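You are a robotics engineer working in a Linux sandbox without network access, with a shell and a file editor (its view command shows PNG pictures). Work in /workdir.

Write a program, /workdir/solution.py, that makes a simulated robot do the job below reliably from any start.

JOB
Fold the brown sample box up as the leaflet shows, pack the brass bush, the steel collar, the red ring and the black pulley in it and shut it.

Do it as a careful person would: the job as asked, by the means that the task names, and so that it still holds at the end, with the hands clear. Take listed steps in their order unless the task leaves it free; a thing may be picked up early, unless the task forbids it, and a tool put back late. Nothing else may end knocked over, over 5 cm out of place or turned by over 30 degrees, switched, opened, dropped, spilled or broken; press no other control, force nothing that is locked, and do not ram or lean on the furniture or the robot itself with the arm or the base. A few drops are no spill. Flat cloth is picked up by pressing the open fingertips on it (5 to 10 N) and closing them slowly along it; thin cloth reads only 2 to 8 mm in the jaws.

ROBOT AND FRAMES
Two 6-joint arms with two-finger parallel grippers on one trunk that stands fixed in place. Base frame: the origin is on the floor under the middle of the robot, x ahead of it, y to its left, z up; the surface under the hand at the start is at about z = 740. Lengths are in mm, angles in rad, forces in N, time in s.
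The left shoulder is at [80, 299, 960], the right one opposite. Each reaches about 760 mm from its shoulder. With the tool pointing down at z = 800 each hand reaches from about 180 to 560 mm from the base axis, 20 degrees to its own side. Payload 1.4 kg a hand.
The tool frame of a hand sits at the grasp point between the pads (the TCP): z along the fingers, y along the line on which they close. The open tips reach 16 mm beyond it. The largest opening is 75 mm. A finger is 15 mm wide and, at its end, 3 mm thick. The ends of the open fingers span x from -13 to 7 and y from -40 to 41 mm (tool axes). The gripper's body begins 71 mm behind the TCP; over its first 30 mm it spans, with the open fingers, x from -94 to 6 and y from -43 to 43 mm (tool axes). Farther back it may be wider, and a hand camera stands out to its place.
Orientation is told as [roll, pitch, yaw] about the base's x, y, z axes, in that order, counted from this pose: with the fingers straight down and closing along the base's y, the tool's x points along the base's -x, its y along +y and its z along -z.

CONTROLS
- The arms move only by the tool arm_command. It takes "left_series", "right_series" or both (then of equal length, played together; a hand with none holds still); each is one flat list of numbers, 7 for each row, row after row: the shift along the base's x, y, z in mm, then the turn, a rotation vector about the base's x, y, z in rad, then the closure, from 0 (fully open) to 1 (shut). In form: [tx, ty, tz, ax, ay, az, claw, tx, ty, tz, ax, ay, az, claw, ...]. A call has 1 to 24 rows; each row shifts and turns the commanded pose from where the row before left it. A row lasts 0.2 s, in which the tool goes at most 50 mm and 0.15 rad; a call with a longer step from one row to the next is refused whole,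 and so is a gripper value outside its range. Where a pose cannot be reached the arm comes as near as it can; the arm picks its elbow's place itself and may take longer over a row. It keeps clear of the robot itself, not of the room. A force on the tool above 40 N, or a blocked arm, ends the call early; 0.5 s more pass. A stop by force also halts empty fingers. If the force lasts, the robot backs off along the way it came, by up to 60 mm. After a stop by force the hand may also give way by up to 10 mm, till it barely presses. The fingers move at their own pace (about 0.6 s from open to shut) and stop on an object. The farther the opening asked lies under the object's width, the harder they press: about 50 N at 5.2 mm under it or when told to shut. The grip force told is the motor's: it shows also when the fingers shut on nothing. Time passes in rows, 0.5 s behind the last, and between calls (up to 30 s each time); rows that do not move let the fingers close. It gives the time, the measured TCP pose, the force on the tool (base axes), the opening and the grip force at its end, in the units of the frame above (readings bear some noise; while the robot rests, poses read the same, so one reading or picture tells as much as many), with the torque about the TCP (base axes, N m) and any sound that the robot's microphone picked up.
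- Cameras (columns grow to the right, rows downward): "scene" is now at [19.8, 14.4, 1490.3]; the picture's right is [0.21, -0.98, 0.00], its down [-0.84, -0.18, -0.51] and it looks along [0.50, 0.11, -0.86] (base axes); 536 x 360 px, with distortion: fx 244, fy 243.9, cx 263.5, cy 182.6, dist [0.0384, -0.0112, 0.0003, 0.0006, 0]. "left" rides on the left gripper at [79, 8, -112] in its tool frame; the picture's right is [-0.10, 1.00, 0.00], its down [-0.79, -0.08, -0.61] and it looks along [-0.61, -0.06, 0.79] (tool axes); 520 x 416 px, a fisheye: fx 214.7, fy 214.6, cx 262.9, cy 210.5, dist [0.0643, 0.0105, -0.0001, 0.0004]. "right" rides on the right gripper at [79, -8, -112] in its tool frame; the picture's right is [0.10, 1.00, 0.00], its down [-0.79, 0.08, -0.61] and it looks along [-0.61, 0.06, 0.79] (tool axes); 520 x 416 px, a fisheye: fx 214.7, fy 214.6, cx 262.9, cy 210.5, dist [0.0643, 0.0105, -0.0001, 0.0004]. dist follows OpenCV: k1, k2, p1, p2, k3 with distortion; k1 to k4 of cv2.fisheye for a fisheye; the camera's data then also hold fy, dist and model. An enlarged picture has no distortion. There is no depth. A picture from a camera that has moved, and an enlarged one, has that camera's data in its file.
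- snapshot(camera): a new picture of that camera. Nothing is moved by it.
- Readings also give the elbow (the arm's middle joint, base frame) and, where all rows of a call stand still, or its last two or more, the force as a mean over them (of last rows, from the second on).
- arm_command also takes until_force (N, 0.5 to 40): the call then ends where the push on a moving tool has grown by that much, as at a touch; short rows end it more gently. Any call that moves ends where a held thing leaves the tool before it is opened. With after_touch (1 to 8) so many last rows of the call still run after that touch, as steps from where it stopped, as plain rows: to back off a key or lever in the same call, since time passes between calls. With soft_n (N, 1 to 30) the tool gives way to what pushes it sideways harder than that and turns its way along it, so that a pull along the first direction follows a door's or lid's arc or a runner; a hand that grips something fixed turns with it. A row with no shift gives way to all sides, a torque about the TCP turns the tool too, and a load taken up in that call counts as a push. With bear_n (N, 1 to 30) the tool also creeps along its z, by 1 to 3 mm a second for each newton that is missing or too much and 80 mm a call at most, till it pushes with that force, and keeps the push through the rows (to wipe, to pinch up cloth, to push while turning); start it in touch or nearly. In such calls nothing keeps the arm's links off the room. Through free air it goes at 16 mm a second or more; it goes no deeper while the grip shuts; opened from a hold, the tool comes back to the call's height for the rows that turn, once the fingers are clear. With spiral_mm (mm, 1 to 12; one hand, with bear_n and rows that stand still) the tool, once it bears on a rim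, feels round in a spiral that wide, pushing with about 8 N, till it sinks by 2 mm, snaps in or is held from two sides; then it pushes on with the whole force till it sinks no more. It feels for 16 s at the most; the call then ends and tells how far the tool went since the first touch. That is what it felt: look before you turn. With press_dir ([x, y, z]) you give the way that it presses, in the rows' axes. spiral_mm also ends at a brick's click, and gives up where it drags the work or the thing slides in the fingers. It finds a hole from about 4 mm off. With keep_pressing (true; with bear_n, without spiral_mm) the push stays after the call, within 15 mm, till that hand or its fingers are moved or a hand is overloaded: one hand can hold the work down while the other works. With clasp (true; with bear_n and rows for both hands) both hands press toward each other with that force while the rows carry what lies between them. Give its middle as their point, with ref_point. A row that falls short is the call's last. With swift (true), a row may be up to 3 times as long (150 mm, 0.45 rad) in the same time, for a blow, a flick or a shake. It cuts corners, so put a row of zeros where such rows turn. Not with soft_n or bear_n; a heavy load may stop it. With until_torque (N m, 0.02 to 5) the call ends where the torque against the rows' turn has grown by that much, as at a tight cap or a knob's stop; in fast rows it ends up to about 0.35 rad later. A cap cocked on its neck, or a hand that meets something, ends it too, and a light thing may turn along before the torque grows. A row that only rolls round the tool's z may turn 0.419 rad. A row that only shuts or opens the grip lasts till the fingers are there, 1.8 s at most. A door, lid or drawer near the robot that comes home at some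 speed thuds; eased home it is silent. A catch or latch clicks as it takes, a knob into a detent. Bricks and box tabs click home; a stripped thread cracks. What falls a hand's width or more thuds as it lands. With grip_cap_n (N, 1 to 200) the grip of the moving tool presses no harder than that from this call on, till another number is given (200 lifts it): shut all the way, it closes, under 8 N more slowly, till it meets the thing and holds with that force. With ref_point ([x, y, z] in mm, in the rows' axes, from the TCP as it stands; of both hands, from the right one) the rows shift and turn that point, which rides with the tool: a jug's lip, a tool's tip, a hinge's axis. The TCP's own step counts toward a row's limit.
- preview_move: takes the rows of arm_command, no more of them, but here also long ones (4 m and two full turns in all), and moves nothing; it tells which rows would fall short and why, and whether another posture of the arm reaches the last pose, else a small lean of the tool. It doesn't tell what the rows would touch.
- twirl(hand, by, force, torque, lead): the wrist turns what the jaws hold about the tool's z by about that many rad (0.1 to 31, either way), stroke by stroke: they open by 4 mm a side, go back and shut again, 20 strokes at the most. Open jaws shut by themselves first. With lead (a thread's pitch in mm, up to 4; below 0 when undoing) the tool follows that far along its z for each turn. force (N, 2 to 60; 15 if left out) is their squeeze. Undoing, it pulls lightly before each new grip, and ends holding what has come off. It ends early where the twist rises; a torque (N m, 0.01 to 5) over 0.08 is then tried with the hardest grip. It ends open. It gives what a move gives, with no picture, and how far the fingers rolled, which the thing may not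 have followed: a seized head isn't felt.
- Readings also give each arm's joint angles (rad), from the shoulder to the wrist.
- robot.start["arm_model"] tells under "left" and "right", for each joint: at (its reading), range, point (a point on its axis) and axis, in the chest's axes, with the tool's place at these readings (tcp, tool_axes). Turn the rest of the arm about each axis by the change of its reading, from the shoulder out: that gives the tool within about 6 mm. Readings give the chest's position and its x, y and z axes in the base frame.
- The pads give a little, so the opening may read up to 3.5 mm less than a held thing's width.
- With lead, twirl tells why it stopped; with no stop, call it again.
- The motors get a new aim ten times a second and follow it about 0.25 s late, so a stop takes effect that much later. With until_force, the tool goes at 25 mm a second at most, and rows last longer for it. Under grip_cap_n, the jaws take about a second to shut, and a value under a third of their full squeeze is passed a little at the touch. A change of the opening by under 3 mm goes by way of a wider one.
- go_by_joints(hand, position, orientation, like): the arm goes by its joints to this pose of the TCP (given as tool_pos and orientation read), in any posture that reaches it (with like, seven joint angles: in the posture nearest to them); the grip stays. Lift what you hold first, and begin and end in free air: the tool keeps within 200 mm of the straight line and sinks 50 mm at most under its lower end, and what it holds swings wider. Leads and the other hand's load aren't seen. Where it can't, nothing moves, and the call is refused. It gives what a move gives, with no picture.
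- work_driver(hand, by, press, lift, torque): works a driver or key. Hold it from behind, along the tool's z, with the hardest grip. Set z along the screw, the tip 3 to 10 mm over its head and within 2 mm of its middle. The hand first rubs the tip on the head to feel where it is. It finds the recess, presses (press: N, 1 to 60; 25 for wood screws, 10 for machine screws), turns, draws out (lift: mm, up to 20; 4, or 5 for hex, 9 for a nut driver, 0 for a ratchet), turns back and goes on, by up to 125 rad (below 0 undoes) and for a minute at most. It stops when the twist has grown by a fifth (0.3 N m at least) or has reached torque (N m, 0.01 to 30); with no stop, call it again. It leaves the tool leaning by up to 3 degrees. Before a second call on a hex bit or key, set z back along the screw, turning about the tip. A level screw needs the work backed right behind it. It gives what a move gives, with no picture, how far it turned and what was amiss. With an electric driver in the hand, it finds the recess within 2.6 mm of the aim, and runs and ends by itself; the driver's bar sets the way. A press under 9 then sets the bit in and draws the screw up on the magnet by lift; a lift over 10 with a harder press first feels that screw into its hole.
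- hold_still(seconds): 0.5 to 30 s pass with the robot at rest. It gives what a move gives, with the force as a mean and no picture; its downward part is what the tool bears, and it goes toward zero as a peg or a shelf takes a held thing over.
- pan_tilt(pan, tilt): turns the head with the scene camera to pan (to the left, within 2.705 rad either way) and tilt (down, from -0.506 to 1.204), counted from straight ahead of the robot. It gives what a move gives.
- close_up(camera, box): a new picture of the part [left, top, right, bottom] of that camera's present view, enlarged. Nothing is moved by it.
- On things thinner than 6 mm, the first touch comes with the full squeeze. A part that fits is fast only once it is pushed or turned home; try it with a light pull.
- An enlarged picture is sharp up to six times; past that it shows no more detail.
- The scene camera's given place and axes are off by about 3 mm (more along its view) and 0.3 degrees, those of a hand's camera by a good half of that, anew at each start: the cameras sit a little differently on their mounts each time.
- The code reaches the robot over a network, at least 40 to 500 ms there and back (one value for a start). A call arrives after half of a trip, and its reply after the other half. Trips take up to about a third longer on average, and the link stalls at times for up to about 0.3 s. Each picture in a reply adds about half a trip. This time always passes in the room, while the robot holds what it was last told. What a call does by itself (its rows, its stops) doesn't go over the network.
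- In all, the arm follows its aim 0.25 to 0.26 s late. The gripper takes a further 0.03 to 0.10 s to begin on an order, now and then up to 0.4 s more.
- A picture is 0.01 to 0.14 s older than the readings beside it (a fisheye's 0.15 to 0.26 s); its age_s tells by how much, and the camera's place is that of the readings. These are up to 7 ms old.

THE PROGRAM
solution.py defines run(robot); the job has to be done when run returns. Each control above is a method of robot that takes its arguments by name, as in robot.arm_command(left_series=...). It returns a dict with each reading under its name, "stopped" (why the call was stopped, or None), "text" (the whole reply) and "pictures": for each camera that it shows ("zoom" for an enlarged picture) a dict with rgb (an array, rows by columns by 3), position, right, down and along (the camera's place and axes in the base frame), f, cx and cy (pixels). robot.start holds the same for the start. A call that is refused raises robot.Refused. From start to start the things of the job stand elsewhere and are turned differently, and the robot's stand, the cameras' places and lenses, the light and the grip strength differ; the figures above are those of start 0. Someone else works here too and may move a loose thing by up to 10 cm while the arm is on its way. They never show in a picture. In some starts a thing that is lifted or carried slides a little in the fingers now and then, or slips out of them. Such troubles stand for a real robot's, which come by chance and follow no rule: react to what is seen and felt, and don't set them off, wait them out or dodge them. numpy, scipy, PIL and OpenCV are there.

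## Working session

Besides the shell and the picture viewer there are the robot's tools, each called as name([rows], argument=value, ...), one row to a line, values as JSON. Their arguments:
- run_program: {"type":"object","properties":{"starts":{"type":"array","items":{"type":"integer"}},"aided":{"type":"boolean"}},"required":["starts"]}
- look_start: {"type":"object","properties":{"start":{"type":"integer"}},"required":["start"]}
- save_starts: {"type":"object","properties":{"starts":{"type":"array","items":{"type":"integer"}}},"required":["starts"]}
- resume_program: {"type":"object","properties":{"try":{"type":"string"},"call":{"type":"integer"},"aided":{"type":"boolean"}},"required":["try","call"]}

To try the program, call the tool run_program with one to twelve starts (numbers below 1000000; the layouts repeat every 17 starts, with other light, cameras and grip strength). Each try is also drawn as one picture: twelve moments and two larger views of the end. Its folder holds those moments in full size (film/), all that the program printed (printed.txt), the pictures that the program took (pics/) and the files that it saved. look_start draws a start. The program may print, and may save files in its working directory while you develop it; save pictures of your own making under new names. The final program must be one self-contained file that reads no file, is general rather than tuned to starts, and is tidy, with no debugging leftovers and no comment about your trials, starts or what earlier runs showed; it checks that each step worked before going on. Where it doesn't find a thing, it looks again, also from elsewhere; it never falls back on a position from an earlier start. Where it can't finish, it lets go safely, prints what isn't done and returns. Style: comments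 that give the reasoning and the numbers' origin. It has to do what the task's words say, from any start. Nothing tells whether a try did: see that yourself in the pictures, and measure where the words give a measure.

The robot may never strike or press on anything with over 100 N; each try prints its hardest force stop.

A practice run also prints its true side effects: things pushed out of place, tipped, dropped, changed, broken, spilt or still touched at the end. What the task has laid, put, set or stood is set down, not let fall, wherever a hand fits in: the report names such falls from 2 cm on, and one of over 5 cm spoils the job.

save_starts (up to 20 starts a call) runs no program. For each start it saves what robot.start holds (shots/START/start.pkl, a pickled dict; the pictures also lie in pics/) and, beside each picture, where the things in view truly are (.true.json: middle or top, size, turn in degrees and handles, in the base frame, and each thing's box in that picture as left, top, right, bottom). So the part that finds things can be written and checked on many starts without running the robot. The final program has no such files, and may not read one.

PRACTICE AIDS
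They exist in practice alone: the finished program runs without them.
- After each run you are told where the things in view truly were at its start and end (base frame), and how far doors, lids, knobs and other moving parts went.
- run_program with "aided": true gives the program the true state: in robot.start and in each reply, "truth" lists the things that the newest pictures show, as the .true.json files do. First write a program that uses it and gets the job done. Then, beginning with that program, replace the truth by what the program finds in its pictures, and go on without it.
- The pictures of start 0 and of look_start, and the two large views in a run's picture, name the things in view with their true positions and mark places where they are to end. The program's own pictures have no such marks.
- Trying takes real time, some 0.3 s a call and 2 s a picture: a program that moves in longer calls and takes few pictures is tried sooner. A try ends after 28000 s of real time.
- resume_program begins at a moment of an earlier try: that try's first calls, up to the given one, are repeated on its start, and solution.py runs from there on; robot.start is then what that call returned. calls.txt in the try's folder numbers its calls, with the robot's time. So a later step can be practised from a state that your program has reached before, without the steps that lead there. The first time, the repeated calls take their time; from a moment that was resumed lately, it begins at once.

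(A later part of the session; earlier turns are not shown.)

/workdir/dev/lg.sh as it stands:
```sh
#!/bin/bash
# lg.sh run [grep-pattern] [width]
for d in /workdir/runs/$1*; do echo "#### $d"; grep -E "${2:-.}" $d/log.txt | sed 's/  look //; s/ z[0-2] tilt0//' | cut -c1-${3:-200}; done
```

run_program(starts=[120,124,128,130,134,151,142,141], aided=true)

```text
start 120: the program ran to its end; ended at 1178 s after 632 calls; force stops 0; side effects: none; picture: runs/090_start120/film.png
truly, at the start (base frame, mm): brown sample box middle [422.0, 85.0, 741.0], turned 154.0 degrees; brass bush middle [466.0, 335.0, 750.0], turned 19.0 degrees; brown sample box inside top [421.0, 84.0, 743.0], turned 154.0 degrees; steel collar middle [650.0, -270.0, 748.0], turned -135.0 degrees; red ring middle [504.0, -323.0, 749.0], turned 139.0 degrees; black pulley middle [615.0, 423.0, 749.0], turned 102.0 degrees; brown sample box lid middle [337.0, -92.0, 741.0], turned to -0.0 degrees (shut 90.0, open 0.0); brown sample box lid flap middle [298.0, -174.0, 741.0], turned to 0.0 degrees (shut 90.0, open 0.0); brown sample box right lid wing middle [241.0, -49.0, 741.0], turned to 0.0 degrees (shut 90.0, open 0.0); brown sample box left lid wing middle [431.0, -140.0, 741.0], turned to 0.0 degrees (shut 90.0, open 0.0); brown sample box back wall middle [378.0, -6.0, 741.0], turned to -0.0 degrees (shut 90.0, open 0.0); brown sample box right back ear middle [275.0, 45.0, 741.0], turned to 0.0 degrees (shut 90.0, open 0.0); brown sample box left back ear middle [483.0, -55.0, 741.0], turned to 0.0 degrees (shut 90.0, open 0.0); brown sample box right side middle [318.0, 135.0, 741.0], turned to 0.0 degrees (shut 90.0, open 0.0); brown sample box left side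 middle [526.0, 35.0, 741.0], turned to 0.0 degrees (shut 90.0, open 0.0); brown sample box right front ear middle [362.0, 227.0, 741.0], turned to -0.0 degrees (shut 90.0, open 0.0)
truly, at the end (base frame, mm): brown sample box inside top [402.0, 5.0, 743.0], turned 175.0 degrees; brown sample box wall top middle [408.0, 79.0, 790.0], turned to 80.2 degrees (shut 90.0, open 0.0); brown sample box front wall middle [409.0, 83.0, 766.0], turned to 89.5 degrees (shut 90.0, open 0.0); brown sample box inner wall middle [408.0, 76.0, 767.0], turned to 98.8 degrees (shut 90.0, open 0.0); brown sample box back wall middle [395.0, -70.0, 766.0], turned to 90.2 degrees (shut 90.0, open 0.0); brown sample box right side middle [311.0, 14.0, 766.0], turned to 89.5 degrees (shut 90.0, open 0.0); brown sample box right lid wing middle [314.0, 11.0, 768.0], turned to 87.8 degrees (shut 90.0, open 0.0); brown sample box lid middle [401.0, 1.0, 786.0], turned to 92.4 degrees (shut 90.0, open 0.0); brown sample box left side middle [493.0, -2.0, 766.0], turned to 89.5 degrees (shut 90.0, open 0.0)
truly, parts that move: brown sample box lid turns from 90 (shut) to 0 (open) degrees: -0 at the start, -1.8 to 92.4 on the way, 92.4 at the end; brown sample box lid flap turns from 90 (shut) to 0 (open) degrees: 0 at the start, 0 to 139.6 on the way, 87.8 at the end; brown sample box right lid wing turns from 90 (shut) to 0 (open) degrees: 0 at the start, 0 to 137.5 on the way, 87.8 at the end; brown sample box left lid wing turns from 90 (shut) to 0 (open) degrees: 0 at the start, 0 to 142.9 on the way, 87.8 at the end; brown sample box back wall turns from 90 (shut) to 0 (open) degrees: -0 at the start, -2 to 90.5 on the way, 90.2 at the end; brown sample box right back ear turns from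 90 (shut) to 0 (open) degrees: 0 at the start, -5.4 to 140.3 on the way, 90.7 at the end; brown sample box left back ear turns from 90 (shut) to 0 (open) degrees: 0 at the start, -3.4 to 136.1 on the way, 89.7 at the end; brown sample box right side turns from 90 (shut) to 0 (open) degrees: 0 at the start, 0 to 138.2 on the way, 89.5 at the end

start 124: the program ran to its end; ended at 1241 s after 723 calls; force stops 0; side effects: none; picture: runs/090_start124/film.png
truly, at the start (base frame, mm): brown sample box middle [451.0, -155.0, 741.0], turned -14.0 degrees; brass bush middle [575.0, 259.0, 750.0], turned 77.0 degrees; brown sample box inside top [452.0, -153.0, 743.0], turned -14.0 degrees; steel collar middle [345.0, -394.0, 748.0], turned -113.0 degrees; red ring middle [648.0, -283.0, 749.0], turned -94.0 degrees; black pulley middle [490.0, 239.0, 749.0], turned 95.0 degrees; brown sample box left front ear middle [314.0, -227.0, 741.0], turned to -0.0 degrees (shut 90.0, open 0.0); brown sample box left side middle [339.0, -127.0, 741.0], turned to 0.0 degrees (shut 90.0, open 0.0); brown sample box front wall middle [427.0, -253.0, 741.0], turned to -0.0 degrees (shut 90.0, open 0.0); brown sample box wall top middle [420.0, -279.0, 741.0], turned to -0.0 degrees (shut 90.0, open 0.0); brown sample box inner wall middle [414.0, -306.0, 741.0], turned to 0.0 degrees (shut 90.0, open 0.0); brown sample box left back ear middle [363.0, -30.0, 741.0], turned to 0.0 degrees (shut 90.0, open 0.0); brown sample box back wall middle [476.0, -57.0, 741.0], turned to -0.0 degrees (shut 90.0, open 0.0); brown sample box right front ear middle [539.0, -282.0, 741.0], turned to -0.0 degrees (shut 90.0, open 0.0); brown sample box right side middle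 [563.0, -183.0, 741.0], turned to 0.0 degrees (shut 90.0, open 0.0); brown sample box right back ear middle [587.0, -86.0, 741.0], turned to 0.0 degrees (shut 90.0, open 0.0)
truly, at the end (base frame, mm): brown sample box middle [385.0, -1.0, 741.0], turned 3.0 degrees; brown sample box inside top [385.0, 1.0, 743.0], turned 3.0 degrees; brown sample box wall top middle [389.0, -74.0, 790.0], turned to 80.1 degrees (shut 90.0, open 0.0); brown sample box front wall middle [389.0, -77.0, 766.0], turned to 89.5 degrees (shut 90.0, open 0.0); brown sample box inner wall middle [389.0, -70.0, 767.0], turned to 98.9 degrees (shut 90.0, open 0.0); brown sample box left back ear middle [317.0, 70.0, 766.0], turned to 90.0 degrees (shut 90.0, open 0.0); brown sample box back wall middle [382.0, 76.0, 766.0], turned to 90.5 degrees (shut 90.0, open 0.0); brown sample box left side middle [294.0, -5.0, 766.0], turned to 89.5 degrees (shut 90.0, open 0.0); brown sample box left lid wing middle [298.0, -2.0, 768.0], turned to 87.8 degrees (shut 90.0, open 0.0); brown sample box lid middle [385.0, 4.0, 786.0], turned to 92.2 degrees (shut 90.0, open 0.0); brown sample box right lid wing middle [473.0, 6.0, 768.0], turned to 87.8 degrees (shut 90.0, open 0.0); brown sample box right side middle [477.0, 4.0, 766.0], turned to 89.5 degrees (shut 90.0, open 0.0)
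truly, parts that move: brown sample box left front ear turns from 90 (shut) to 0 (open) degrees: -0 at the start, -4.1 to 136.9 on the way, 89.6 at the end; brown sample box left side turns from 90 (shut) to 0 (open) degrees: 0 at the start, 0 to 137.4 on the way, 89.5 at the end; brown sample box front wall turns from 90 (shut) to 0 (open) degrees: -0 at the start, -0.3 to 91 on the way, 89.5 at the end; brown sample box wall top turns from 90 (shut) to 0 (open) degrees: -0 at the start, -0.2 to 98.3 on the way, 80.1 at the end; brown sample box inner wall turns from 90 (shut) to 0 (open) degrees: 0 at the start, 0 to 108.5 on the way, 98.9 at the end; brown sample box left back ear turns from 90 (shut) to 0 (open) degrees: 0 at the start, -4.2 to 137.7 on the way, 90 at the end; brown sample box back wall turns from 90 (shut) to 0 (open) degrees: -0 at the start, -1.7 to 90.5 on the way, 90.5 at the end; brown sample box right front ear turns from 90 (shut) to 0 (open) degrees: -0 at the start, -5 to 138.2 on the way, 89.6 at the end

start 128: the program ran to its end; ended at 1229 s after 624 calls; force stops 0; side effects: none; picture: runs/090_start128/film.png
truly, at the start (base frame, mm): brown sample box middle [445.0, 135.0, 741.0], turned 178.0 degrees; brass bush middle [498.0, 405.0, 750.0], turned -80.0 degrees; brown sample box inside top [445.0, 133.0, 743.0], turned 178.0 degrees; steel collar middle [606.0, -277.0, 748.0], turned -62.0 degrees; red ring middle [363.0, -305.0, 749.0], turned 108.0 degrees; black pulley middle [575.0, 349.0, 749.0], turned -104.0 degrees; brown sample box right lid wing middle [334.0, -61.0, 741.0], turned to 0.0 degrees (shut 90.0, open 0.0); brown sample box right back ear middle [327.0, 38.0, 741.0],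 turned to 0.0 degrees (shut 90.0, open 0.0); brown sample box right side middle [329.0, 138.0, 741.0], turned to 0.0 degrees (shut 90.0, open 0.0); brown sample box right front ear middle [332.0, 240.0, 741.0], turned to -0.0 degrees (shut 90.0, open 0.0); brown sample box lid middle [440.0, -61.0, 741.0], turned to 0.0 degrees (shut 90.0, open 0.0); brown sample box back wall middle [442.0, 34.0, 741.0], turned to -0.0 degrees (shut 90.0, open 0.0); brown sample box lid flap middle [437.0, -152.0, 741.0], turned to 0.0 degrees (shut 90.0, open 0.0); brown sample box front wall middle [448.0, 236.0, 741.0], turned to -0.0 degrees (shut 90.0, open 0.0); brown sample box wall top middle [448.0, 263.0, 741.0], turned to -0.0 degrees (shut 90.0, open 0.0); brown sample box inner wall middle [449.0, 290.0, 741.0], turned to 0.0 degrees (shut 90.0, open 0.0)
truly, at the end (base frame, mm): brown sample box inside top [390.0, 11.0, 743.0], turned 178.0 degrees; brown sample box wall top middle [393.0, 86.0, 790.0], turned to 79.7 degrees (shut 90.0, open 0.0); brown sample box front wall middle [393.0, 89.0, 766.0], turned to 89.5 degrees (shut 90.0, open 0.0); brown sample box inner wall middle [393.0, 82.0, 767.0], turned to 99.4 degrees (shut 90.0, open 0.0); brown sample box back wall middle [387.0, -64.0, 766.0], turned to 89.9 degrees (shut 90.0, open 0.0); brown sample box right side middle [298.0, 16.0, 766.0], turned to 89.6 degrees (shut 90.0, open 0.0); brown sample box right lid wing middle [302.0, 13.0, 768.0], turned to 87.8 degrees (shut 90.0, open 0.0); brown sample box lid middle [390.0, 7.0, 786.0], turned to 92.7 degrees (shut 90.0, open 0.0); brown sample box left side middle [482.0, 9.0, 766.0], turned to 89.6 degrees (shut 90.0, open 0.0)
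truly, parts that move: brown sample box right lid wing turns from 90 (shut) to 0 (open) degrees: 0 at the start, 0 to 136.9 on the way, 87.8 at the end; brown sample box right back ear turns from 90 (shut) to 0 (open) degrees: 0 at the start, -6.2 to 134.8 on the way, 89.6 at the end; brown sample box right side turns from 90 (shut) to 0 (open) degrees: 0 at the start, 0 to 138.7 on the way, 89.6 at the end; brown sample box right front ear turns from 90 (shut) to 0 (open) degrees: -0 at the start, -6 to 137.7 on the way, 89.6 at the end; brown sample box lid turns from 90 (shut) to 0 (open) degrees: 0 at the start, -2 to 92.7 on the way, 92.7 at the end; brown sample box back wall turns from 90 (shut) to 0 (open) degrees: -0 at the start, -1.2 to 90.6 on the way, 89.9 at the end; brown sample box lid flap turns from 90 (shut) to 0 (open) degrees: 0 at the start, 0 to 139.4 on the way, 87.5 at the end; brown sample box front wall turns from 90 (shut) to 0 (open) degrees: -0 at the start, -0.3 to 91.9 on the way, 89.5 at the end

start 130: the program ran to its end; ended at 1156 s after 684 calls; force stops 1, the hardest at 40 N; side effects: sample box right dust is still touched; picture: runs/090_start130/film.png
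truly, at the start (base frame, mm): brown sample box middle [439.0, -64.0, 741.0], turned 21.0 degrees; brass bush middle [475.0, 361.0, 750.0], turned -2.0 degrees; brown sample box inside top [438.0, -62.0, 743.0], turned 21.0 degrees; steel collar middle [533.0, -351.0, 748.0], turned -146.0 degrees; red ring middle [325.0, -337.0, 749.0], turned 52.0 degrees; black pulley middle [552.0, 215.0, 749.0], turned -129.0 degrees; brown sample box left front ear middle [367.0, -201.0, 741.0], turned to -0.0 degrees (shut 90.0, open 0.0); brown sample box left side middle [331.0, -105.0, 741.0], turned to 0.0 degrees (shut 90.0, open 0.0); brown sample box front wall middle [474.0, -158.0, 741.0], turned to -0.0 degrees (shut 90.0, open 0.0); brown sample box wall top middle [484.0, -184.0, 741.0], turned to -0.0 degrees (shut 90.0, open 0.0); brown sample box inner wall middle [493.0, -209.0, 741.0], turned to 0.0 degrees (shut 90.0, open 0.0); brown sample box left lid wing middle [270.0, 86.0, 741.0], turned to 0.0 degrees (shut 90.0, open 0.0); brown sample box lid middle [370.0, 120.0, 741.0], turned to 0.0 degrees (shut 90.0, open 0.0); brown sample box lid flap middle [338.0, 205.0, 741.0], turned to 0.0 degrees (shut 90.0, open 0.0); brown sample box back wall middle [404.0, 30.0, 741.0], turned to -0.0 degrees (shut 90.0, open 0.0); brown sample box left back ear middle [296.0, -11.0, 741.0], turned to 0.0 degrees (shut 90.0, open 0.0)
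truly, at the end (base frame, mm): brown sample box middle [392.0, -141.0, 741.0], turned 3.0 degrees; brass bush middle [475.0, 361.0, 750.0], turned -2.0 degrees; brown sample box inside top [392.0, -139.0, 743.0], turned 3.0 degrees; steel collar middle [297.0, -411.0, 748.0], turned 165.0 degrees; red ring middle [396.0, -422.0, 749.0], turned 38.0 degrees; black pulley middle [400.0, 341.0, 749.0], turned -111.0 degrees; brown sample box right lid wing middle [472.0, 64.0, 759.0], turned to 73.6 degrees (shut 90.0, open 0.0); brown sample box lid middle [380.0, 55.0, 741.0], turned to 0.0 degrees (shut 90.0, open 0.0); brown sample box lid flap middle [375.0, 146.0, 742.0], turned to 0.9 degrees (shut 90.0, open 0.0); brown sample box right back ear middle [453.0, -55.0, 766.0], turned to 71.6 degrees (shut 90.0, open 0.0); brown sample box back wall middle [386.0, -40.0, 741.0], turned to -0.0 degrees (shut 90.0, open 0.0); brown sample box wall top middle [396.0, -214.0, 790.0], turned to 79.6 degrees (shut 90.0, open 0.0); brown sample box left lid wing middle [289.0, 53.0, 759.0], turned to 77.9 degrees (shut 90.0, open 0.0); brown sample box front wall middle [396.0, -217.0, 766.0], turned to 89.5 degrees (shut 90.0, open 0.0); brown sample box inner wall middle [396.0, -210.0, 767.0], turned to 99.4 degrees (shut 90.0, open 0.0); brown sample box left back ear middle [321.0, -64.0, 766.0], turned to 74.7 degrees (shut 90.0, open 0.0)
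truly, parts that move: brown sample box left front ear turns from 90 (shut) to 0 (open) degrees: -0 at the start, -0.3 to 137.5 on the way, 89.6 at the end; brown sample box left side turns from 90 (shut) to 0 (open) degrees: 0 at the start, 0 to 131.2 on the way, 88.7 at the end; brown sample box front wall turns from 90 (shut) to 0 (open) degrees: -0 at the start, -0.2 to 93.4 on the way, 89.5 at the end; brown sample box wall top turns from 90 (shut) to 0 (open) degrees: -0 at the start, -0.2 to 97.8 on the way, 79.6 at the end; brown sample box inner wall turns from 90 (shut) to 0 (open) degrees: 0 at the start, -1.3 to 109.1 on the way, 99.4 at the end; brown sample box left lid wing turns from 90 (shut) to 0 (open) degrees: 0 at the start, 0 to 138 on the way, 77.9 at the end; brown sample box lid turns from 90 (shut) to 0 (open) degrees: 0 at the start, 0 to 1.3 on the way, 0 at the end; brown sample box lid flap turns from 90 (shut) to 0 (open) degrees: 0 at the start, 0 to 1.4 on the way, 0.9 at the end

start 134: the program ran to its end; ended at 1145 s after 685 calls; force stops 0; side effects: none; picture: runs/090_start134/film.png
truly, at the start (base frame, mm): brown sample box middle [485.0, 173.0, 741.0], turned -175.0 degrees; brass bush middle [681.0, 447.0, 750.0], turned -39.0 degrees; brown sample box inside top [485.0, 171.0, 743.0], turned -175.0 degrees; steel collar middle [643.0, -302.0, 748.0], turned -54.0 degrees; red ring middle [458.0, -229.0, 749.0], turned -38.0 degrees; black pulley middle [592.0, 480.0, 749.0], turned 89.0 degrees; brown sample box right side middle [370.0, 162.0, 741.0], turned to 0.0 degrees (shut 90.0, open 0.0); brown sample box right front ear middle [361.0, 264.0, 741.0], turned to -0.0 degrees (shut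 90.0, open 0.0); brown sample box right lid wing middle [399.0, -35.0, 741.0], turned to 0.0 degrees (shut 90.0, open 0.0); brown sample box right back ear middle [379.0, 62.0, 741.0], turned to 0.0 degrees (shut 90.0, open 0.0); brown sample box front wall middle [476.0, 273.0, 741.0], turned to -0.0 degrees (shut 90.0, open 0.0); brown sample box wall top middle [473.0, 300.0, 741.0], turned to -0.0 degrees (shut 90.0, open 0.0); brown sample box inner wall middle [471.0, 327.0, 741.0], turned to 0.0 degrees (shut 90.0, open 0.0); brown sample box back wall middle [494.0, 72.0, 741.0], turned to -0.0 degrees (shut 90.0, open 0.0); brown sample box lid middle [503.0, -23.0, 741.0], turned to 0.0 degrees (shut 90.0, open 0.0); brown sample box lid flap middle [511.0, -113.0, 741.0], turned to 0.0 degrees (shut 90.0, open 0.0)
truly, at the end (base frame, mm): brown sample box inside top [395.0, 14.0, 743.0], turned -179.0 degrees; brown sample box wall top middle [395.0, 89.0, 790.0], turned to 79.3 degrees (shut 90.0, open 0.0); brown sample box front wall middle [395.0, 92.0, 766.0], turned to 89.5 degrees (shut 90.0, open 0.0); brown sample box inner wall middle [395.0, 85.0, 767.0], turned to 99.7 degrees (shut 90.0, open 0.0); brown sample box back wall middle [396.0, -61.0, 766.0], turned to 90.5 degrees (shut 90.0, open 0.0); brown sample box right side middle [304.0, 15.0, 766.0], turned to 89.5 degrees (shut 90.0, open 0.0); brown sample box right lid wing middle [308.0, 12.0, 768.0], turned to 87.8 degrees (shut 90.0, open 0.0); brown sample box lid middle [395.0, 11.0, 786.0], turned to 92.2 degrees (shut 90.0, open 0.0); brown sample box left side middle [487.0, 16.0, 766.0], turned to 89.5 degrees (shut 90.0, open 0.0)
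truly, parts that move: brown sample box right side turns from 90 (shut) to 0 (open) degrees: 0 at the start, 0 to 137.8 on the way, 89.5 at the end; brown sample box right front ear turns from 90 (shut) to 0 (open) degrees: -0 at the start, -4.6 to 137.3 on the way, 89.6 at the end; brown sample box right lid wing turns from 90 (shut) to 0 (open) degrees: 0 at the start, 0 to 137 on the way, 87.8 at the end; brown sample box right back ear turns from 90 (shut) to 0 (open) degrees: 0 at the start, -4.8 to 135 on the way, 90 at the end; brown sample box front wall turns from 90 (shut) to 0 (open) degrees: -0 at the start, -1.1 to 91.8 on the way, 89.5 at the end; brown sample box wall top turns from 90 (shut) to 0 (open) degrees: -0 at the start, -0.2 to 96.3 on the way, 79.3 at the end; brown sample box inner wall turns from 90 (shut) to 0 (open) degrees: 0 at the start, 0 to 110.2 on the way, 99.7 at the end; brown sample box back wall turns from 90 (shut) to 0 (open) degrees: -0 at the start, -1.1 to 90.5 on the way, 90.5 at the end

start 151: the program ran to its end; ended at 1175 s after 654 calls; force stops 1, the hardest at 40 N; side effects: none; picture: runs/090_start151/film.png
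truly, at the start (base frame, mm): brown sample box middle [485.0, 173.0, 741.0], turned -175.0 degrees; brass bush middle [681.0, 447.0, 750.0], turned -39.0 degrees; brown sample box inside top [485.0, 171.0, 743.0], turned -175.0 degrees; steel collar middle [643.0, -302.0, 748.0], turned -54.0 degrees; red ring middle [458.0, -229.0, 749.0], turned -38.0 degrees; black pulley middle [592.0, 480.0, 749.0], turned 89.0 degrees; brown sample box right front ear middle [361.0, 264.0, 741.0], turned to -0.0 degrees (shut 90.0, open 0.0); brown sample box right side middle [370.0, 162.0, 741.0], turned to 0.0 degrees (shut 90.0, open 0.0); brown sample box front wall middle [476.0, 273.0, 741.0], turned to -0.0 degrees (shut 90.0, open 0.0); brown sample box wall top middle [473.0, 300.0, 741.0], turned to -0.0 degrees (shut 90.0, open 0.0); brown sample box inner wall middle [471.0, 327.0, 741.0], turned to 0.0 degrees (shut 90.0, open 0.0); brown sample box right back ear middle [379.0, 62.0, 741.0], turned to 0.0 degrees (shut 90.0, open 0.0); brown sample box right lid wing middle [399.0, -35.0, 741.0], turned to 0.0 degrees (shut 90.0, open 0.0); brown sample box back wall middle [494.0, 72.0, 741.0], turned to -0.0 degrees (shut 90.0, open 0.0); brown sample box left front ear middle [591.0, 285.0, 741.0], turned to -0.0 degrees (shut 90.0, open 0.0); brown sample box left side middle [600.0, 183.0, 741.0], turned to 0.0 degrees (shut 90.0, open 0.0)
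truly, at the end (base frame, mm): brown sample box inside top [394.0, 15.0, 743.0], turned 179.0 degrees; brown sample box wall top middle [396.0, 90.0, 790.0], turned to 79.7 degrees (shut 90.0, open 0.0); brown sample box front wall middle [396.0, 94.0, 766.0], turned to 89.5 degrees (shut 90.0, open 0.0); brown sample box inner wall middle [396.0, 87.0, 767.0], turned to 99.3 degrees (shut 90.0, open 0.0); brown sample box back wall middle [392.0, -59.0, 766.0], turned to 90.5 degrees (shut 90.0, open 0.0); brown sample box right side middle [303.0, 19.0, 766.0], turned to 89.5 degrees (shut 90.0, open 0.0); brown sample box right lid wing middle [306.0, 17.0, 768.0], turned to 87.8 degrees (shut 90.0, open 0.0); brown sample box lid middle [394.0, 12.0, 786.0], turned to 92.1 degrees (shut 90.0, open 0.0); brown sample box left side middle [486.0, 15.0, 766.0], turned to 89.5 degrees (shut 90.0, open 0.0)
truly, parts that move: brown sample box right front ear turns from 90 (shut) to 0 (open) degrees: -0 at the start, -4.5 to 137.7 on the way, 89.6 at the end; brown sample box right side turns from 90 (shut) to 0 (open) degrees: 0 at the start, 0 to 137.7 on the way, 89.5 at the end; brown sample box front wall turns from 90 (shut) to 0 (open) degrees: -0 at the start, -0.2 to 91.7 on the way, 89.5 at the end; brown sample box wall top turns from 90 (shut) to 0 (open) degrees: -0 at the start, -0.2 to 97.4 on the way, 79.7 at the end; brown sample box inner wall turns from 90 (shut) to 0 (open) degrees: 0 at the start, 0 to 108.7 on the way, 99.3 at the end; brown sample box right back ear turns from 90 (shut) to 0 (open) degrees: 0 at the start, -4.7 to 135.3 on the way, 91.3 at the end; brown sample box right lid wing turns from 90 (shut) to 0 (open) degrees: 0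 at the start, 0 to 137.5 on the way, 87.8 at the end; brown sample box back wall turns from 90 (shut) to 0 (open) degrees: -0 at the start, -2.1 to 90.6 on the way, 90.5 at the end

start 142: the program ran to its end; ended at 1269 s after 713 calls; force stops 0; side effects: none; picture: runs/090_start142/film.png
truly, at the start (base frame, mm): brown sample box middle [472.0, -99.0, 741.0], turned 176.0 degrees; brass bush middle [430.0, 256.0, 750.0], turned 109.0 degrees; brown sample box inside top [472.0, -101.0, 743.0], turned 176.0 degrees; steel collar middle [669.0, -344.0, 748.0], turned -65.0 degrees; red ring middle [498.0, -455.0, 749.0], turned 100.0 degrees; black pulley middle [582.0, 360.0, 749.0], turned 106.0 degrees; brown sample box right back ear middle [349.0, -190.0, 741.0], turned to 0.0 degrees (shut 90.0, open 0.0); brown sample box right lid wing middle [351.0, -290.0, 741.0], turned to 0.0 degrees (shut 90.0, open 0.0); brown sample box right front ear middle [365.0, 12.0, 741.0], turned to -0.0 degrees (shut 90.0, open 0.0); brown sample box lid middle [457.0, -295.0, 741.0], turned to 0.0 degrees (shut 90.0, open 0.0); brown sample box back wall middle [464.0, -200.0, 741.0], turned to -0.0 degrees (shut 90.0, open 0.0); brown sample box right side middle [356.0, -90.0, 741.0], turned to 0.0 degrees (shut 90.0, open 0.0); brown sample box inner wall middle [484.0, 56.0, 741.0], turned to 0.0 degrees (shut 90.0, open 0.0); brown sample box wall top middle [482.0, 29.0, 741.0], turned to -0.0 degrees (shut 90.0, open 0.0); brown sample box front wall middle [480.0, 1.0, 741.0], turned to -0.0 degrees (shut 90.0, open 0.0); brown sample box lid flap middle [450.0, -385.0, 741.0], turned to 0.0 degrees (shut 90.0, open 0.0)
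truly, at the end (base frame, mm): brown sample box inside top [393.0, 16.0, 743.0], turned 176.0 degrees; brown sample box wall top middle [399.0, 91.0, 790.0], turned to 80.4 degrees (shut 90.0, open 0.0); brown sample box front wall middle [399.0, 95.0, 766.0], turned to 89.5 degrees (shut 90.0, open 0.0); brown sample box inner wall middle [398.0, 88.0, 767.0], turned to 98.6 degrees (shut 90.0, open 0.0); brown sample box back wall middle [387.0, -58.0, 766.0], turned to 90.5 degrees (shut 90.0, open 0.0); brown sample box right side middle [302.0, 25.0, 766.0], turned to 89.5 degrees (shut 90.0, open 0.0); brown sample box right lid wing middle [305.0, 22.0, 768.0], turned to 87.8 degrees (shut 90.0, open 0.0); brown sample box lid middle [393.0, 14.0, 786.0], turned to 92.2 degrees (shut 90.0, open 0.0); brown sample box left side middle [484.0, 11.0, 766.0], turned to 89.5 degrees (shut 90.0, open 0.0)
truly, parts that move: brown sample box right back ear turns from 90 (shut) to 0 (open) degrees: 0 at the start, -4.8 to 135.4 on the way, 90.2 at the end; brown sample box right lid wing turns from 90 (shut) to 0 (open) degrees: 0 at the start, 0 to 127.7 on the way, 87.8 at the end; brown sample box right front ear turns from 90 (shut) to 0 (open) degrees: -0 at the start, -4.6 to 137.7 on the way, 89.6 at the end; brown sample box lid turns from 90 (shut) to 0 (open) degrees: 0 at the start, -1.8 to 92.2 on the way, 92.2 at the end; brown sample box back wall turns from 90 (shut) to 0 (open) degrees: -0 at the start, -1.8 to 90.5 on the way, 90.5 at the end; brown sample box right side turns from 90 (shut) to 0 (open) degrees: 0 at the start, -0.1 to 137.8 on the way, 89.5 at the end; brown sample box inner wall turns from 90 (shut) to 0 (open) degrees: 0 at the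 start, 0 to 108.4 on the way, 98.6 at the end; brown sample box wall top turns from 90 (shut) to 0 (open) degrees: -0 at the start, -0.1 to 97.3 on the way, 80.4 at the end

start 141: the program ran to its end; ended at 1053 s after 644 calls; force stops 0; side effects: none; picture: runs/090_start141/film.png
truly, at the start (base frame, mm): brown sample box middle [451.0, -155.0, 741.0], turned -14.0 degrees; brass bush middle [575.0, 259.0, 750.0], turned 77.0 degrees; brown sample box inside top [452.0, -153.0, 743.0], turned -14.0 degrees; steel collar middle [345.0, -394.0, 748.0], turned -113.0 degrees; red ring middle [648.0, -283.0, 749.0], turned -94.0 degrees; black pulley middle [490.0, 239.0, 749.0], turned 95.0 degrees; brown sample box left front ear middle [314.0, -227.0, 741.0], turned to -0.0 degrees (shut 90.0, open 0.0); brown sample box left side middle [339.0, -127.0, 741.0], turned to 0.0 degrees (shut 90.0, open 0.0); brown sample box front wall middle [427.0, -253.0, 741.0], turned to -0.0 degrees (shut 90.0, open 0.0); brown sample box wall top middle [420.0, -279.0, 741.0], turned to -0.0 degrees (shut 90.0, open 0.0); brown sample box left back ear middle [363.0, -30.0, 741.0], turned to 0.0 degrees (shut 90.0, open 0.0); brown sample box inner wall middle [414.0, -306.0, 741.0], turned to 0.0 degrees (shut 90.0, open 0.0); brown sample box back wall middle [476.0, -57.0, 741.0], turned to -0.0 degrees (shut 90.0, open 0.0); brown sample box left lid wing middle [397.0, 64.0, 741.0], turned to 0.0 degrees (shut 90.0, open 0.0); brown sample box right front ear middle [539.0, -282.0, 741.0], turned to -0.0 degrees (shut 90.0, open 0.0); brown sample box right side middle [563.0, -183.0, 741.0], turned to 0.0 degrees (shut 90.0, open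 0.0)
truly, at the end (base frame, mm): brown sample box middle [386.0, -5.0, 741.0], turned 3.0 degrees; brown sample box inside top [386.0, -3.0, 743.0], turned 3.0 degrees; brown sample box wall top middle [390.0, -78.0, 790.0], turned to 79.7 degrees (shut 90.0, open 0.0); brown sample box front wall middle [390.0, -82.0, 766.0], turned to 89.5 degrees (shut 90.0, open 0.0); brown sample box inner wall middle [390.0, -75.0, 767.0], turned to 99.3 degrees (shut 90.0, open 0.0); brown sample box left back ear middle [319.0, 65.0, 766.0], turned to 90.2 degrees (shut 90.0, open 0.0); brown sample box back wall middle [383.0, 71.0, 766.0], turned to 90.5 degrees (shut 90.0, open 0.0); brown sample box left side middle [295.0, -9.0, 766.0], turned to 89.5 degrees (shut 90.0, open 0.0); brown sample box left lid wing middle [299.0, -6.0, 768.0], turned to 87.8 degrees (shut 90.0, open 0.0); brown sample box lid middle [386.0, 0.0, 786.0], turned to 92.2 degrees (shut 90.0, open 0.0); brown sample box right side middle [478.0, -1.0, 766.0], turned to 89.5 degrees (shut 90.0, open 0.0)
truly, parts that move: brown sample box left front ear turns from 90 (shut) to 0 (open) degrees: -0 at the start, -3.6 to 136.9 on the way, 89.8 at the end; brown sample box left side turns from 90 (shut) to 0 (open) degrees: 0 at the start, 0 to 137.2 on the way, 89.5 at the end; brown sample box front wall turns from 90 (shut) to 0 (open) degrees: -0 at the start, -0.3 to 92 on the way, 89.5 at the end; brown sample box wall top turns from 90 (shut) to 0 (open) degrees: -0 at the start, -0.1 to 97.9 on the way, 79.7 at the end; brown sample box left back ear turns from 90 (shut) to 0 (open) degrees: 0 at the start, -3.8 to 135.2 on the way, 90.2 at the end; brown sample box inner wall turns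 from 90 (shut) to 0 (open) degrees: 0 at the start, 0 to 109.5 on the way, 99.3 at the end; brown sample box back wall turns from 90 (shut) to 0 (open) degrees: -0 at the start, -1.5 to 90.5 on the way, 90.5 at the end; brown sample box left lid wing turns from 90 (shut) to 0 (open) degrees: 0 at the start, 0 to 139.2 on the way, 87.8 at the end
```

```bash
cd /workdir; dev/lg.sh 090 'TROUBLE|END|!! [0-9]+ (the|a |there|not)|Error|stopped|leant' 200 | grep -v 'held thing left the tool; the commanded pose is now the measured one$'; awk '{print substr($0,1,220)}' runs/090_start130/log.txt | sed -n '/== wings/,$p' | sed -E 's/ (fr|to|in|s[+-]|fe[+-]|be[+-])=[-0-9]+(\([-0-9]+\))?//g' | grep -v 'look scene' | head -90
```

```text
#### /workdir/runs/090_start120
END #632 t1178 box 398,11,175 (true 402,6,175) fr=89(90) to=72(80) in=103(99) ba=91(90) li=87(92) fl=89(88) s+=92(90) fe+=93(90) be+=90(91) w+=88(88) s-=91(89) fe-=90(90) be-=90(90) w-=89(88)
#### /workdir/runs/090_start124
  !! 483 TROUBLE the flap is not flat between the fingers @ wings:225 stand_up:195 overfold:263 take_hold:250
END #723 t1241 box 389,-9,2 (true 385,-1,3) fr=89(90) to=72(80) in=107(99) ba=91(90) li=85(92) fl=89(88) s+=90(89) fe+=94(90) be+=90(90) w+=89(88) s-=92(90) fe-=85(90) be-=90(90) w-=88(88)
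#### /workdir/runs/090_start128
END #624 t1229 box 393,10,177 (true 390,13,178) fr=89(90) to=67(80) in=102(99) ba=91(90) li=87(93) fl=89(88) s+=93(90) fe+=89(90) be+=90(90) w+=89(88) s-=90(89) fe-=92(90) be-=90(90) w-=89(88)
#### /workdir/runs/090_start130
   > 40 stopped in row 3 (right hand): the force on the tool passed its limit at 40 N (the readings are from after the stop); the commanded pose is now the measured one
  !! 41 stopped in row 3 (right hand): the force on the tool passed its limit at 40 N (the readings are from after the stop); the commanded pose is now the measured one
  !! 447 TROUBLE the wing- does not stay up @ wings:225 stand_up:196
  !! 554 TROUBLE the wing- is not flat between the fingers @ wings:225 stand_up:195 overfold:263 take_hold:250
  !! 684 TROUBLE the wing+ is not flat between the fingers @ wings:225 stand_up:195 overfold:263 take_hold:250
END #684 t1156 box 392,-135,4 (true 392,-141,3) fr=91(90) to=78(80) in=111(99) s+=89(89) fe+=90(90) be+=68(72) w+=43(74) s-=90(89) fe-=82(90) be-=75(75) w-=79(78)
#### /workdir/runs/090_start134
  !! 126 TROUBLE the left hand does not reach [349. 157. 757.] @ sides:200 stand_up:195 overfold:275 at:272 aim:95
   > 433 stopped in row 10 (right hand): the arm was blocked; the commanded pose is now the measured one
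END #685 t1145 box 398,11,180 (true 395,16,181) fr=90(90) to=65(79) in=109(100) ba=91(90) li=88(92) fl=89(88) s+=89(90) fe+=95(90) be+=90(90) w+=89(88) s-=91(89) fe-=89(90) be-=90(90) w-=89(88)
#### /workdir/runs/090_start141
END #644 t1053 box 389,-12,2 (true 386,-5,3) fr=89(90) to=73(80) in=103(99) ba=91(90) li=86(92) fl=89(88) s+=90(90) fe+=92(90) be+=90(90) w+=89(88) s-=93(90) fe-=94(90) be-=90(90) w-=89(88)
#### /workdir/runs/090_start142
  !! 173 TROUBLE the side- is not flat between the fingers @ sides:200 stand_up:195 overfold:263 take_hold:250
  !! 197 TROUBLE the side- is not flat between the fingers @ sides:200 stand_up:195 overfold:263 take_hold:250
   > 460 stopped in row 9 (right hand): the arm was blocked; the commanded pose is now the measured one
   > 473 stopped in row 9 (right hand): the arm was blocked (hand on something outside); the commanded pose is now the measured one
   > 485 stopped in row 9 (right hand): the arm was blocked (hand on something outside); the commanded pose is now the measured one
END #713 t1268 box 396,13,175 (true 393,18,176) fr=89(90) to=75(80) in=102(99) ba=90(90) li=89(92) fl=89(88) s+=90(90) fe+=94(90) be+=90(90) w+=89(88) s-=90(90) fe-=96(90) be-=90(90) w-=89(88)
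#### /workdir/runs/090_start151
   > 159 stopped in row 6 (left hand): the force on the tool passed its limit at 40 N (the readings are from after the stop); the commanded pose is now the measured one
END #654 t1174 box 393,11,178 (true 394,17,179) fr=89(90) to=75(80) in=103(99) ba=91(90) li=88(92) fl=89(88) s+=90(90) fe+=93(90) be+=90(91) w+=89(88) s-=91(89) fe-=92(90) be-=90(91) w-=89(88)
  !! 299 == wings
  look left 1.00 170 d0 #301 t490 box 393,-123,1 (true 398,-122,1 z2 tilt0)
    307 shut wing- w55.7 g4 F [-0.1 -0.7 17. ] M [ 0.7 -3.  -0.5] 
    309 held wing- w0.0 g10 F [ 2.7 -0.1 13.6] M [0.6 0.3 0.2] w-=3.9
  look left 1.00 173 d0 #313 t506 box 388,-123,2 (true 393,-123,2 z2 tilt0) w-=8(4)
  look left 1.00 146 d0 #315 t509 box 388,-123,2 (true 393,-123,2 z2 tilt0) w-=6(4)
    320 shut wing- w37.0 g8 F [-1.1  0.7 13. ] M [ 0.7 -3.   0.2] w-=4.0
    322 held wing- w0.0 g35 F [-0.8  0.   5.8] M [0.3 1.1 0. ] w-=3.3
    326 shut wing- w36.1 g8 F [-2.4 -1.4 13.8] M [ 0.3 -2.  -0.2] w-=3.2
    328 held wing- w0.5 g0 F [-0.3 -0.3  7.8] M [0.5 1.  0.2] w-=3.3
  look left 0.99 162 d0 #332 t543 box 388,-124,2 (true 394,-124,2 z1 tilt0) w-=17(3)
  look left 1.00 148 d0 #334 t546 box 389,-124,2 (true 394,-124,2 z1 tilt0) w-=13(3)
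    339 shut wing- w36.1 g7 F [-0.7  1.2 14.2] M [ 0.4 -2.3 -0.2] w-=2.7
    341 held wing- w0.0 g14 F [-1.5  0.8  6.2] M [ 0.3  0.7 -0.1] w-=3.3
    345 shut wing- w35.6 g10 F [-2.   0.3 14.6] M [ 0.3 -2.1 -0.1] w-=3.2
    347 held wing- w0.0 g11 F [-0.9  0.2  9.4] M [0.3 1.2 0.1] w-=3.2
  look left 0.97 211 d1 #351 t579 box 387,-123,2 (true 393,-123,2 z2 tilt0) w-=7(3)
  look left 1.00 145 d0 #353 t582 box 388,-124,2 (true 393,-123,2 z2 tilt0) w-=5(3)
    359 shut wing- w34.5 g7 F [-1.  -0.7 11.6] M [ 0.5 -1.9  0.1] w-=3.1
    361 held wing- w0.0 g30 F [-0.4 -0.4  5.4] M [0.4 0.8 0. ] w-=3.3
    365 shut wing- w35.4 g9 F [-2.5 -0.3 12.4] M [ 0.5 -2.1  0.3] w-=3.3
    367 held wing- w0.0 g0 F [-1.1 -1.1  5.8] M [ 0.7  0.9 -0.1] w-=3.9
  look left 0.99 170 d0 #371 t617 box 388,-123,2 (true 393,-124,2 z2 tilt0) w-=15(4)
  look left 1.00 162 d0 #373 t619 box 388,-124,2 (true 393,-124,2 z2 tilt0) w-=12(4)
    378 shut wing- w36.3 g7 F [-0.1  0.2 11.7] M [ 0.8 -2.  -0.1] w-=4.2
    380 held wing- w0.0 g0 F [0.  0.5 7.1] M [ 0.4  0.7 -0.1] w-=3.2
    384 shut wing- w36.3 g10 F [-1.9  0.1 16.5] M [ 0.5 -2.6 -0.4] w-=3.1
    386 held wing- w0.0 g32 F [-1.   0.7  7.9] M [0.2 1.3 0. ] w-=3.2
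  look left 0.96 199 d1 #390 t649 box 386,-124,2 (true 392,-124,2 z1 tilt0) w-=7(3)
  look left 1.00 144 d0 #392 t652 box 387,-124,2 (true 392,-124,2 z1 tilt0) w-=6(3)
    397 shut wing- w36.1 g7 F [ 0.5 -0.5 13.6] M [ 0.3 -2.7 -0.4] w-=3.2
    399 held wing- w0.0 g16 F [-0.2 -0.5  7.1] M [ 0.7  1.  -0.4] w-=3.4
    403 shut wing- w35.6 g10 F [-1.2 -0.9 14.4] M [ 0.8 -2.4 -0.3] w-=3.2
    405 held wing- w0.0 g42 F [-1.  -0.6  7.3] M [0.2 0.8 0.1] w-=3.7
  look left 0.98 186 d0 #409 t686 box 385,-123,2 (true 391,-123,2 z1 tilt0) w-=16(4)
  look left 1.00 148 d0 #411 t688 box 385,-123,2 (true 391,-123,2 z1 tilt0) w-=11(4)
    416 shut wing- w36.1 g7 F [-1.9  0.2 13. ] M [ 0.5 -2.7 -0.1] w-=3.0
    418 held wing- w0.0 g27 F [0.  0.2 6.6] M [0.3 1.  0.2] w-=2.5
    422 shut wing- w36.1 g8 F [-3.1 -0.1 13.8] M [ 0.3 -2.1 -0.2] w-=3.2
    424 held wing- w0.7 g0 F [-1.1 -0.2  7.9] M [0.2 0.9 0. ] w-=3.5
  look left 1.00 160 d1 #428 t722 box 384,-122,3 (true 389,-121,3 z2 tilt0) w-=7(4)
  look left 1.00 146 d0 #430 t724 box 384,-122,3 (true 389,-121,3 z2 tilt0) w-=6(4)
    435 shut wing- w36.1 g6 F [-0.1  0.6 14.5] M [ 0.9 -2.5  0.3] w-=3.7
    437 held wing- w0.0 g18 F [0.9 0.  7.6] M [ 0.1  1.1 -0.2] w-=3.2
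    441 shut wing- w36.1 g8 F [-2.8 -0.2 14.9] M [ 0.7 -2.9 -0.2] w-=3.2
    443 held wing- w0.7 g0 F [-1.3  0.6  7.5] M [ 0.4  1.2 -0.1] w-=3.4
  look left 0.98 155 d0 #447 t759 box 382,-120,3 (true 388,-120,3 z1 tilt0) w-=23(3)
  !! 447 TROUBLE the wing- does not stay up @ wings:225 stand_up:196
  look left 0.99 187 d0 #459 t773 box 386,-119,3 (true 388,-120,3 z1 tilt0) w-=15(3)
  look right 1.00 195 d0 #459 t773 box 386,-119,3 (true 388,-120,3 z1 tilt0) w-=12(3)
  !! 459 == wings
  look right 0.99 205 d0 #461 t778 box 386,-120,3 (true 388,-120,3 z1 tilt0) w-=10(3)
  look left 0.96 174 d0 #462 t778 box 386,-119,3 (true 388,-120,3 z1 tilt0) w-=9(3)
  look right 0.98 176 d0 #466 t784 box 390,-129,1 (true 391,-127,2 z1 tilt0) w-=8(3)
  look left 1.00 147 d0 #471 t793 box 389,-126,2 (true 391,-127,2 z1 tilt0) w-=6(3)
    477 shut wing- w33.4 g6 F [ 0.  -0.5 10.7] M [ 0.9 -1.7  0.2] w-=2.9
    479 held wing- w0.0 g0 F [-2.   0.7  5. ] M [0.4 0.6 0.2] 
    483 shut wing- w34.5 g7 F [-0.8 -0.7 11.4] M [ 0.2 -2.  -0.1] w-=3.4
    485 held wing- w0.0 g0 F [-1.4  0.2  5.4] M [0.5 1.1 0.6] w-=3.3
  look left 1.00 167 d1 #489 t828 box 386,-130,1 (true 390,-132,1 z1 tilt0) w-=6(3)
  look left 1.00 144 d0 #491 t830 box 385,-131,1 (true 390,-132,1 z1 tilt0) w-=5(3)
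    497 shut wing- w35.6 g11 F [-1.5  0.4 15.4] M [ 0.8 -3.6 -0.5] w-=2.9
    499 held wing- w0.0 g0 F [-0.5  0.2  6.5] M [ 0.6  0.7 -0.1] w-=3.3
    503 shut wing- w35.9 g10 F [-1.4 -0.1 13.7] M [ 0.4 -2.5  0.2] w-=3.4
    505 held wing- w0.0 g0 F [-1.7  1.1  6.5] M [ 0.   0.6 -0.2] w-=3.5
  look left 0.98 183 d0 #509 t866 box 383,-130,2 (true 388,-131,1 z1 tilt0) w-=24(4)
  look left 0.98 150 d0 #511 t868 box 384,-131,2 (true 388,-131,1 z1 tilt0) w-=18(4)
    517 shut wing- w36.3 g6 F [-1.5  0.6 12.4] M [ 0.3 -2.   0. ] w-=3.6
    519 held wing- w0.0 g24 F [ 1.  -0.1  7.3] M [ 0.3  0.8 -0.3] w-=3.4
    523 shut wing- w36.1 g7 F [-1.9  0.7 13.2] M [ 0.2 -2.1 -0.2] w-=3.2
    525 held wing- w0.0 g42 F [-2.6  0.3  7.2] M [0.5 1.5 0. ] w-=4.1
  look left 1.00 175 d1 #529 t903 box 383,-130,1 (true 388,-131,1 z1 tilt0) w-=7(4)
  look left 1.00 147 d0 #531 t906 box 383,-130,1 (true 388,-131,1 z1 tilt0) w-=6(4)
    536 shut wing- w36.8 g9 F [-0.5  0.3 15.1] M [ 0.6 -3.1  0. ] w-=4.3
    538 held wing- w35.2 g10 F [-1.3  1.8 12.3] M [-0.5 -1.7 -1.5] w-=53.3
    542 shut wing- w35.6 g7 F [-1.4 -0.6 13. ] M [ 0.  -2.8  0.2] w-=25.3
    544 held wing- w32.2 g8 F [-1.9  1.  13. ] M [-0.7 -1.2 -0.6] w-=79.1
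  look left 1.00 180 d0 #548 t937 box 383,-130,2 (true 388,-131,2 z2 tilt0) w-=44(43)
  look left 1.00 197 d0 #550 t939 box 384,-130,2 (true 388,-131,2 z2 tilt0) w-=44(43)
    553 caught wing- w7.1 g7 F [-0.8  0.2  1.9] M [ 0.1 -0.8 -0.2] w-=68.1
    554 pinched wing- w7.1 g7 F [-1.4  0.1  1.2] M [ 0.  -0.9  0. ] w-=68.2
  !! 554 TROUBLE the wing- is not flat between the fingers @ wings:225 stand_up:195 overfold:263 take_hold:250
  look left 1.00 250 d0 #565 t957 box 403,-132,1 (true 405,-134,1 z1 tilt0) w-=44(43)
  look right 1.00 194 d0 #565 t957 box 403,-132,1 (true 405,-134,1 z1 tilt0) w-=44(43)
  !! 565 == wings
  look right 0.99 213 d0 #567 t961 box 403,-132,1 (true 405,-134,1 z1 tilt0) w-=44(43)
  look left 0.96 176 d0 #568 t961 box 403,-132,1 (true 405,-134,1 z1 tilt0) w-=44(43)
  look right 0.97 175 d0 #572 t968 box 396,-130,2 (true 399,-133,2 z1 tilt0) w-=45(43)
  look right 0.97 175 d0 #574 t970 box 396,-131,2 (true 399,-133,2 z1 tilt0) w-=45(43)
  look right 0.97 176 d0 #576 t972 box 396,-131,2 (true 399,-133,2 z1 tilt0) w-=45(43)
```

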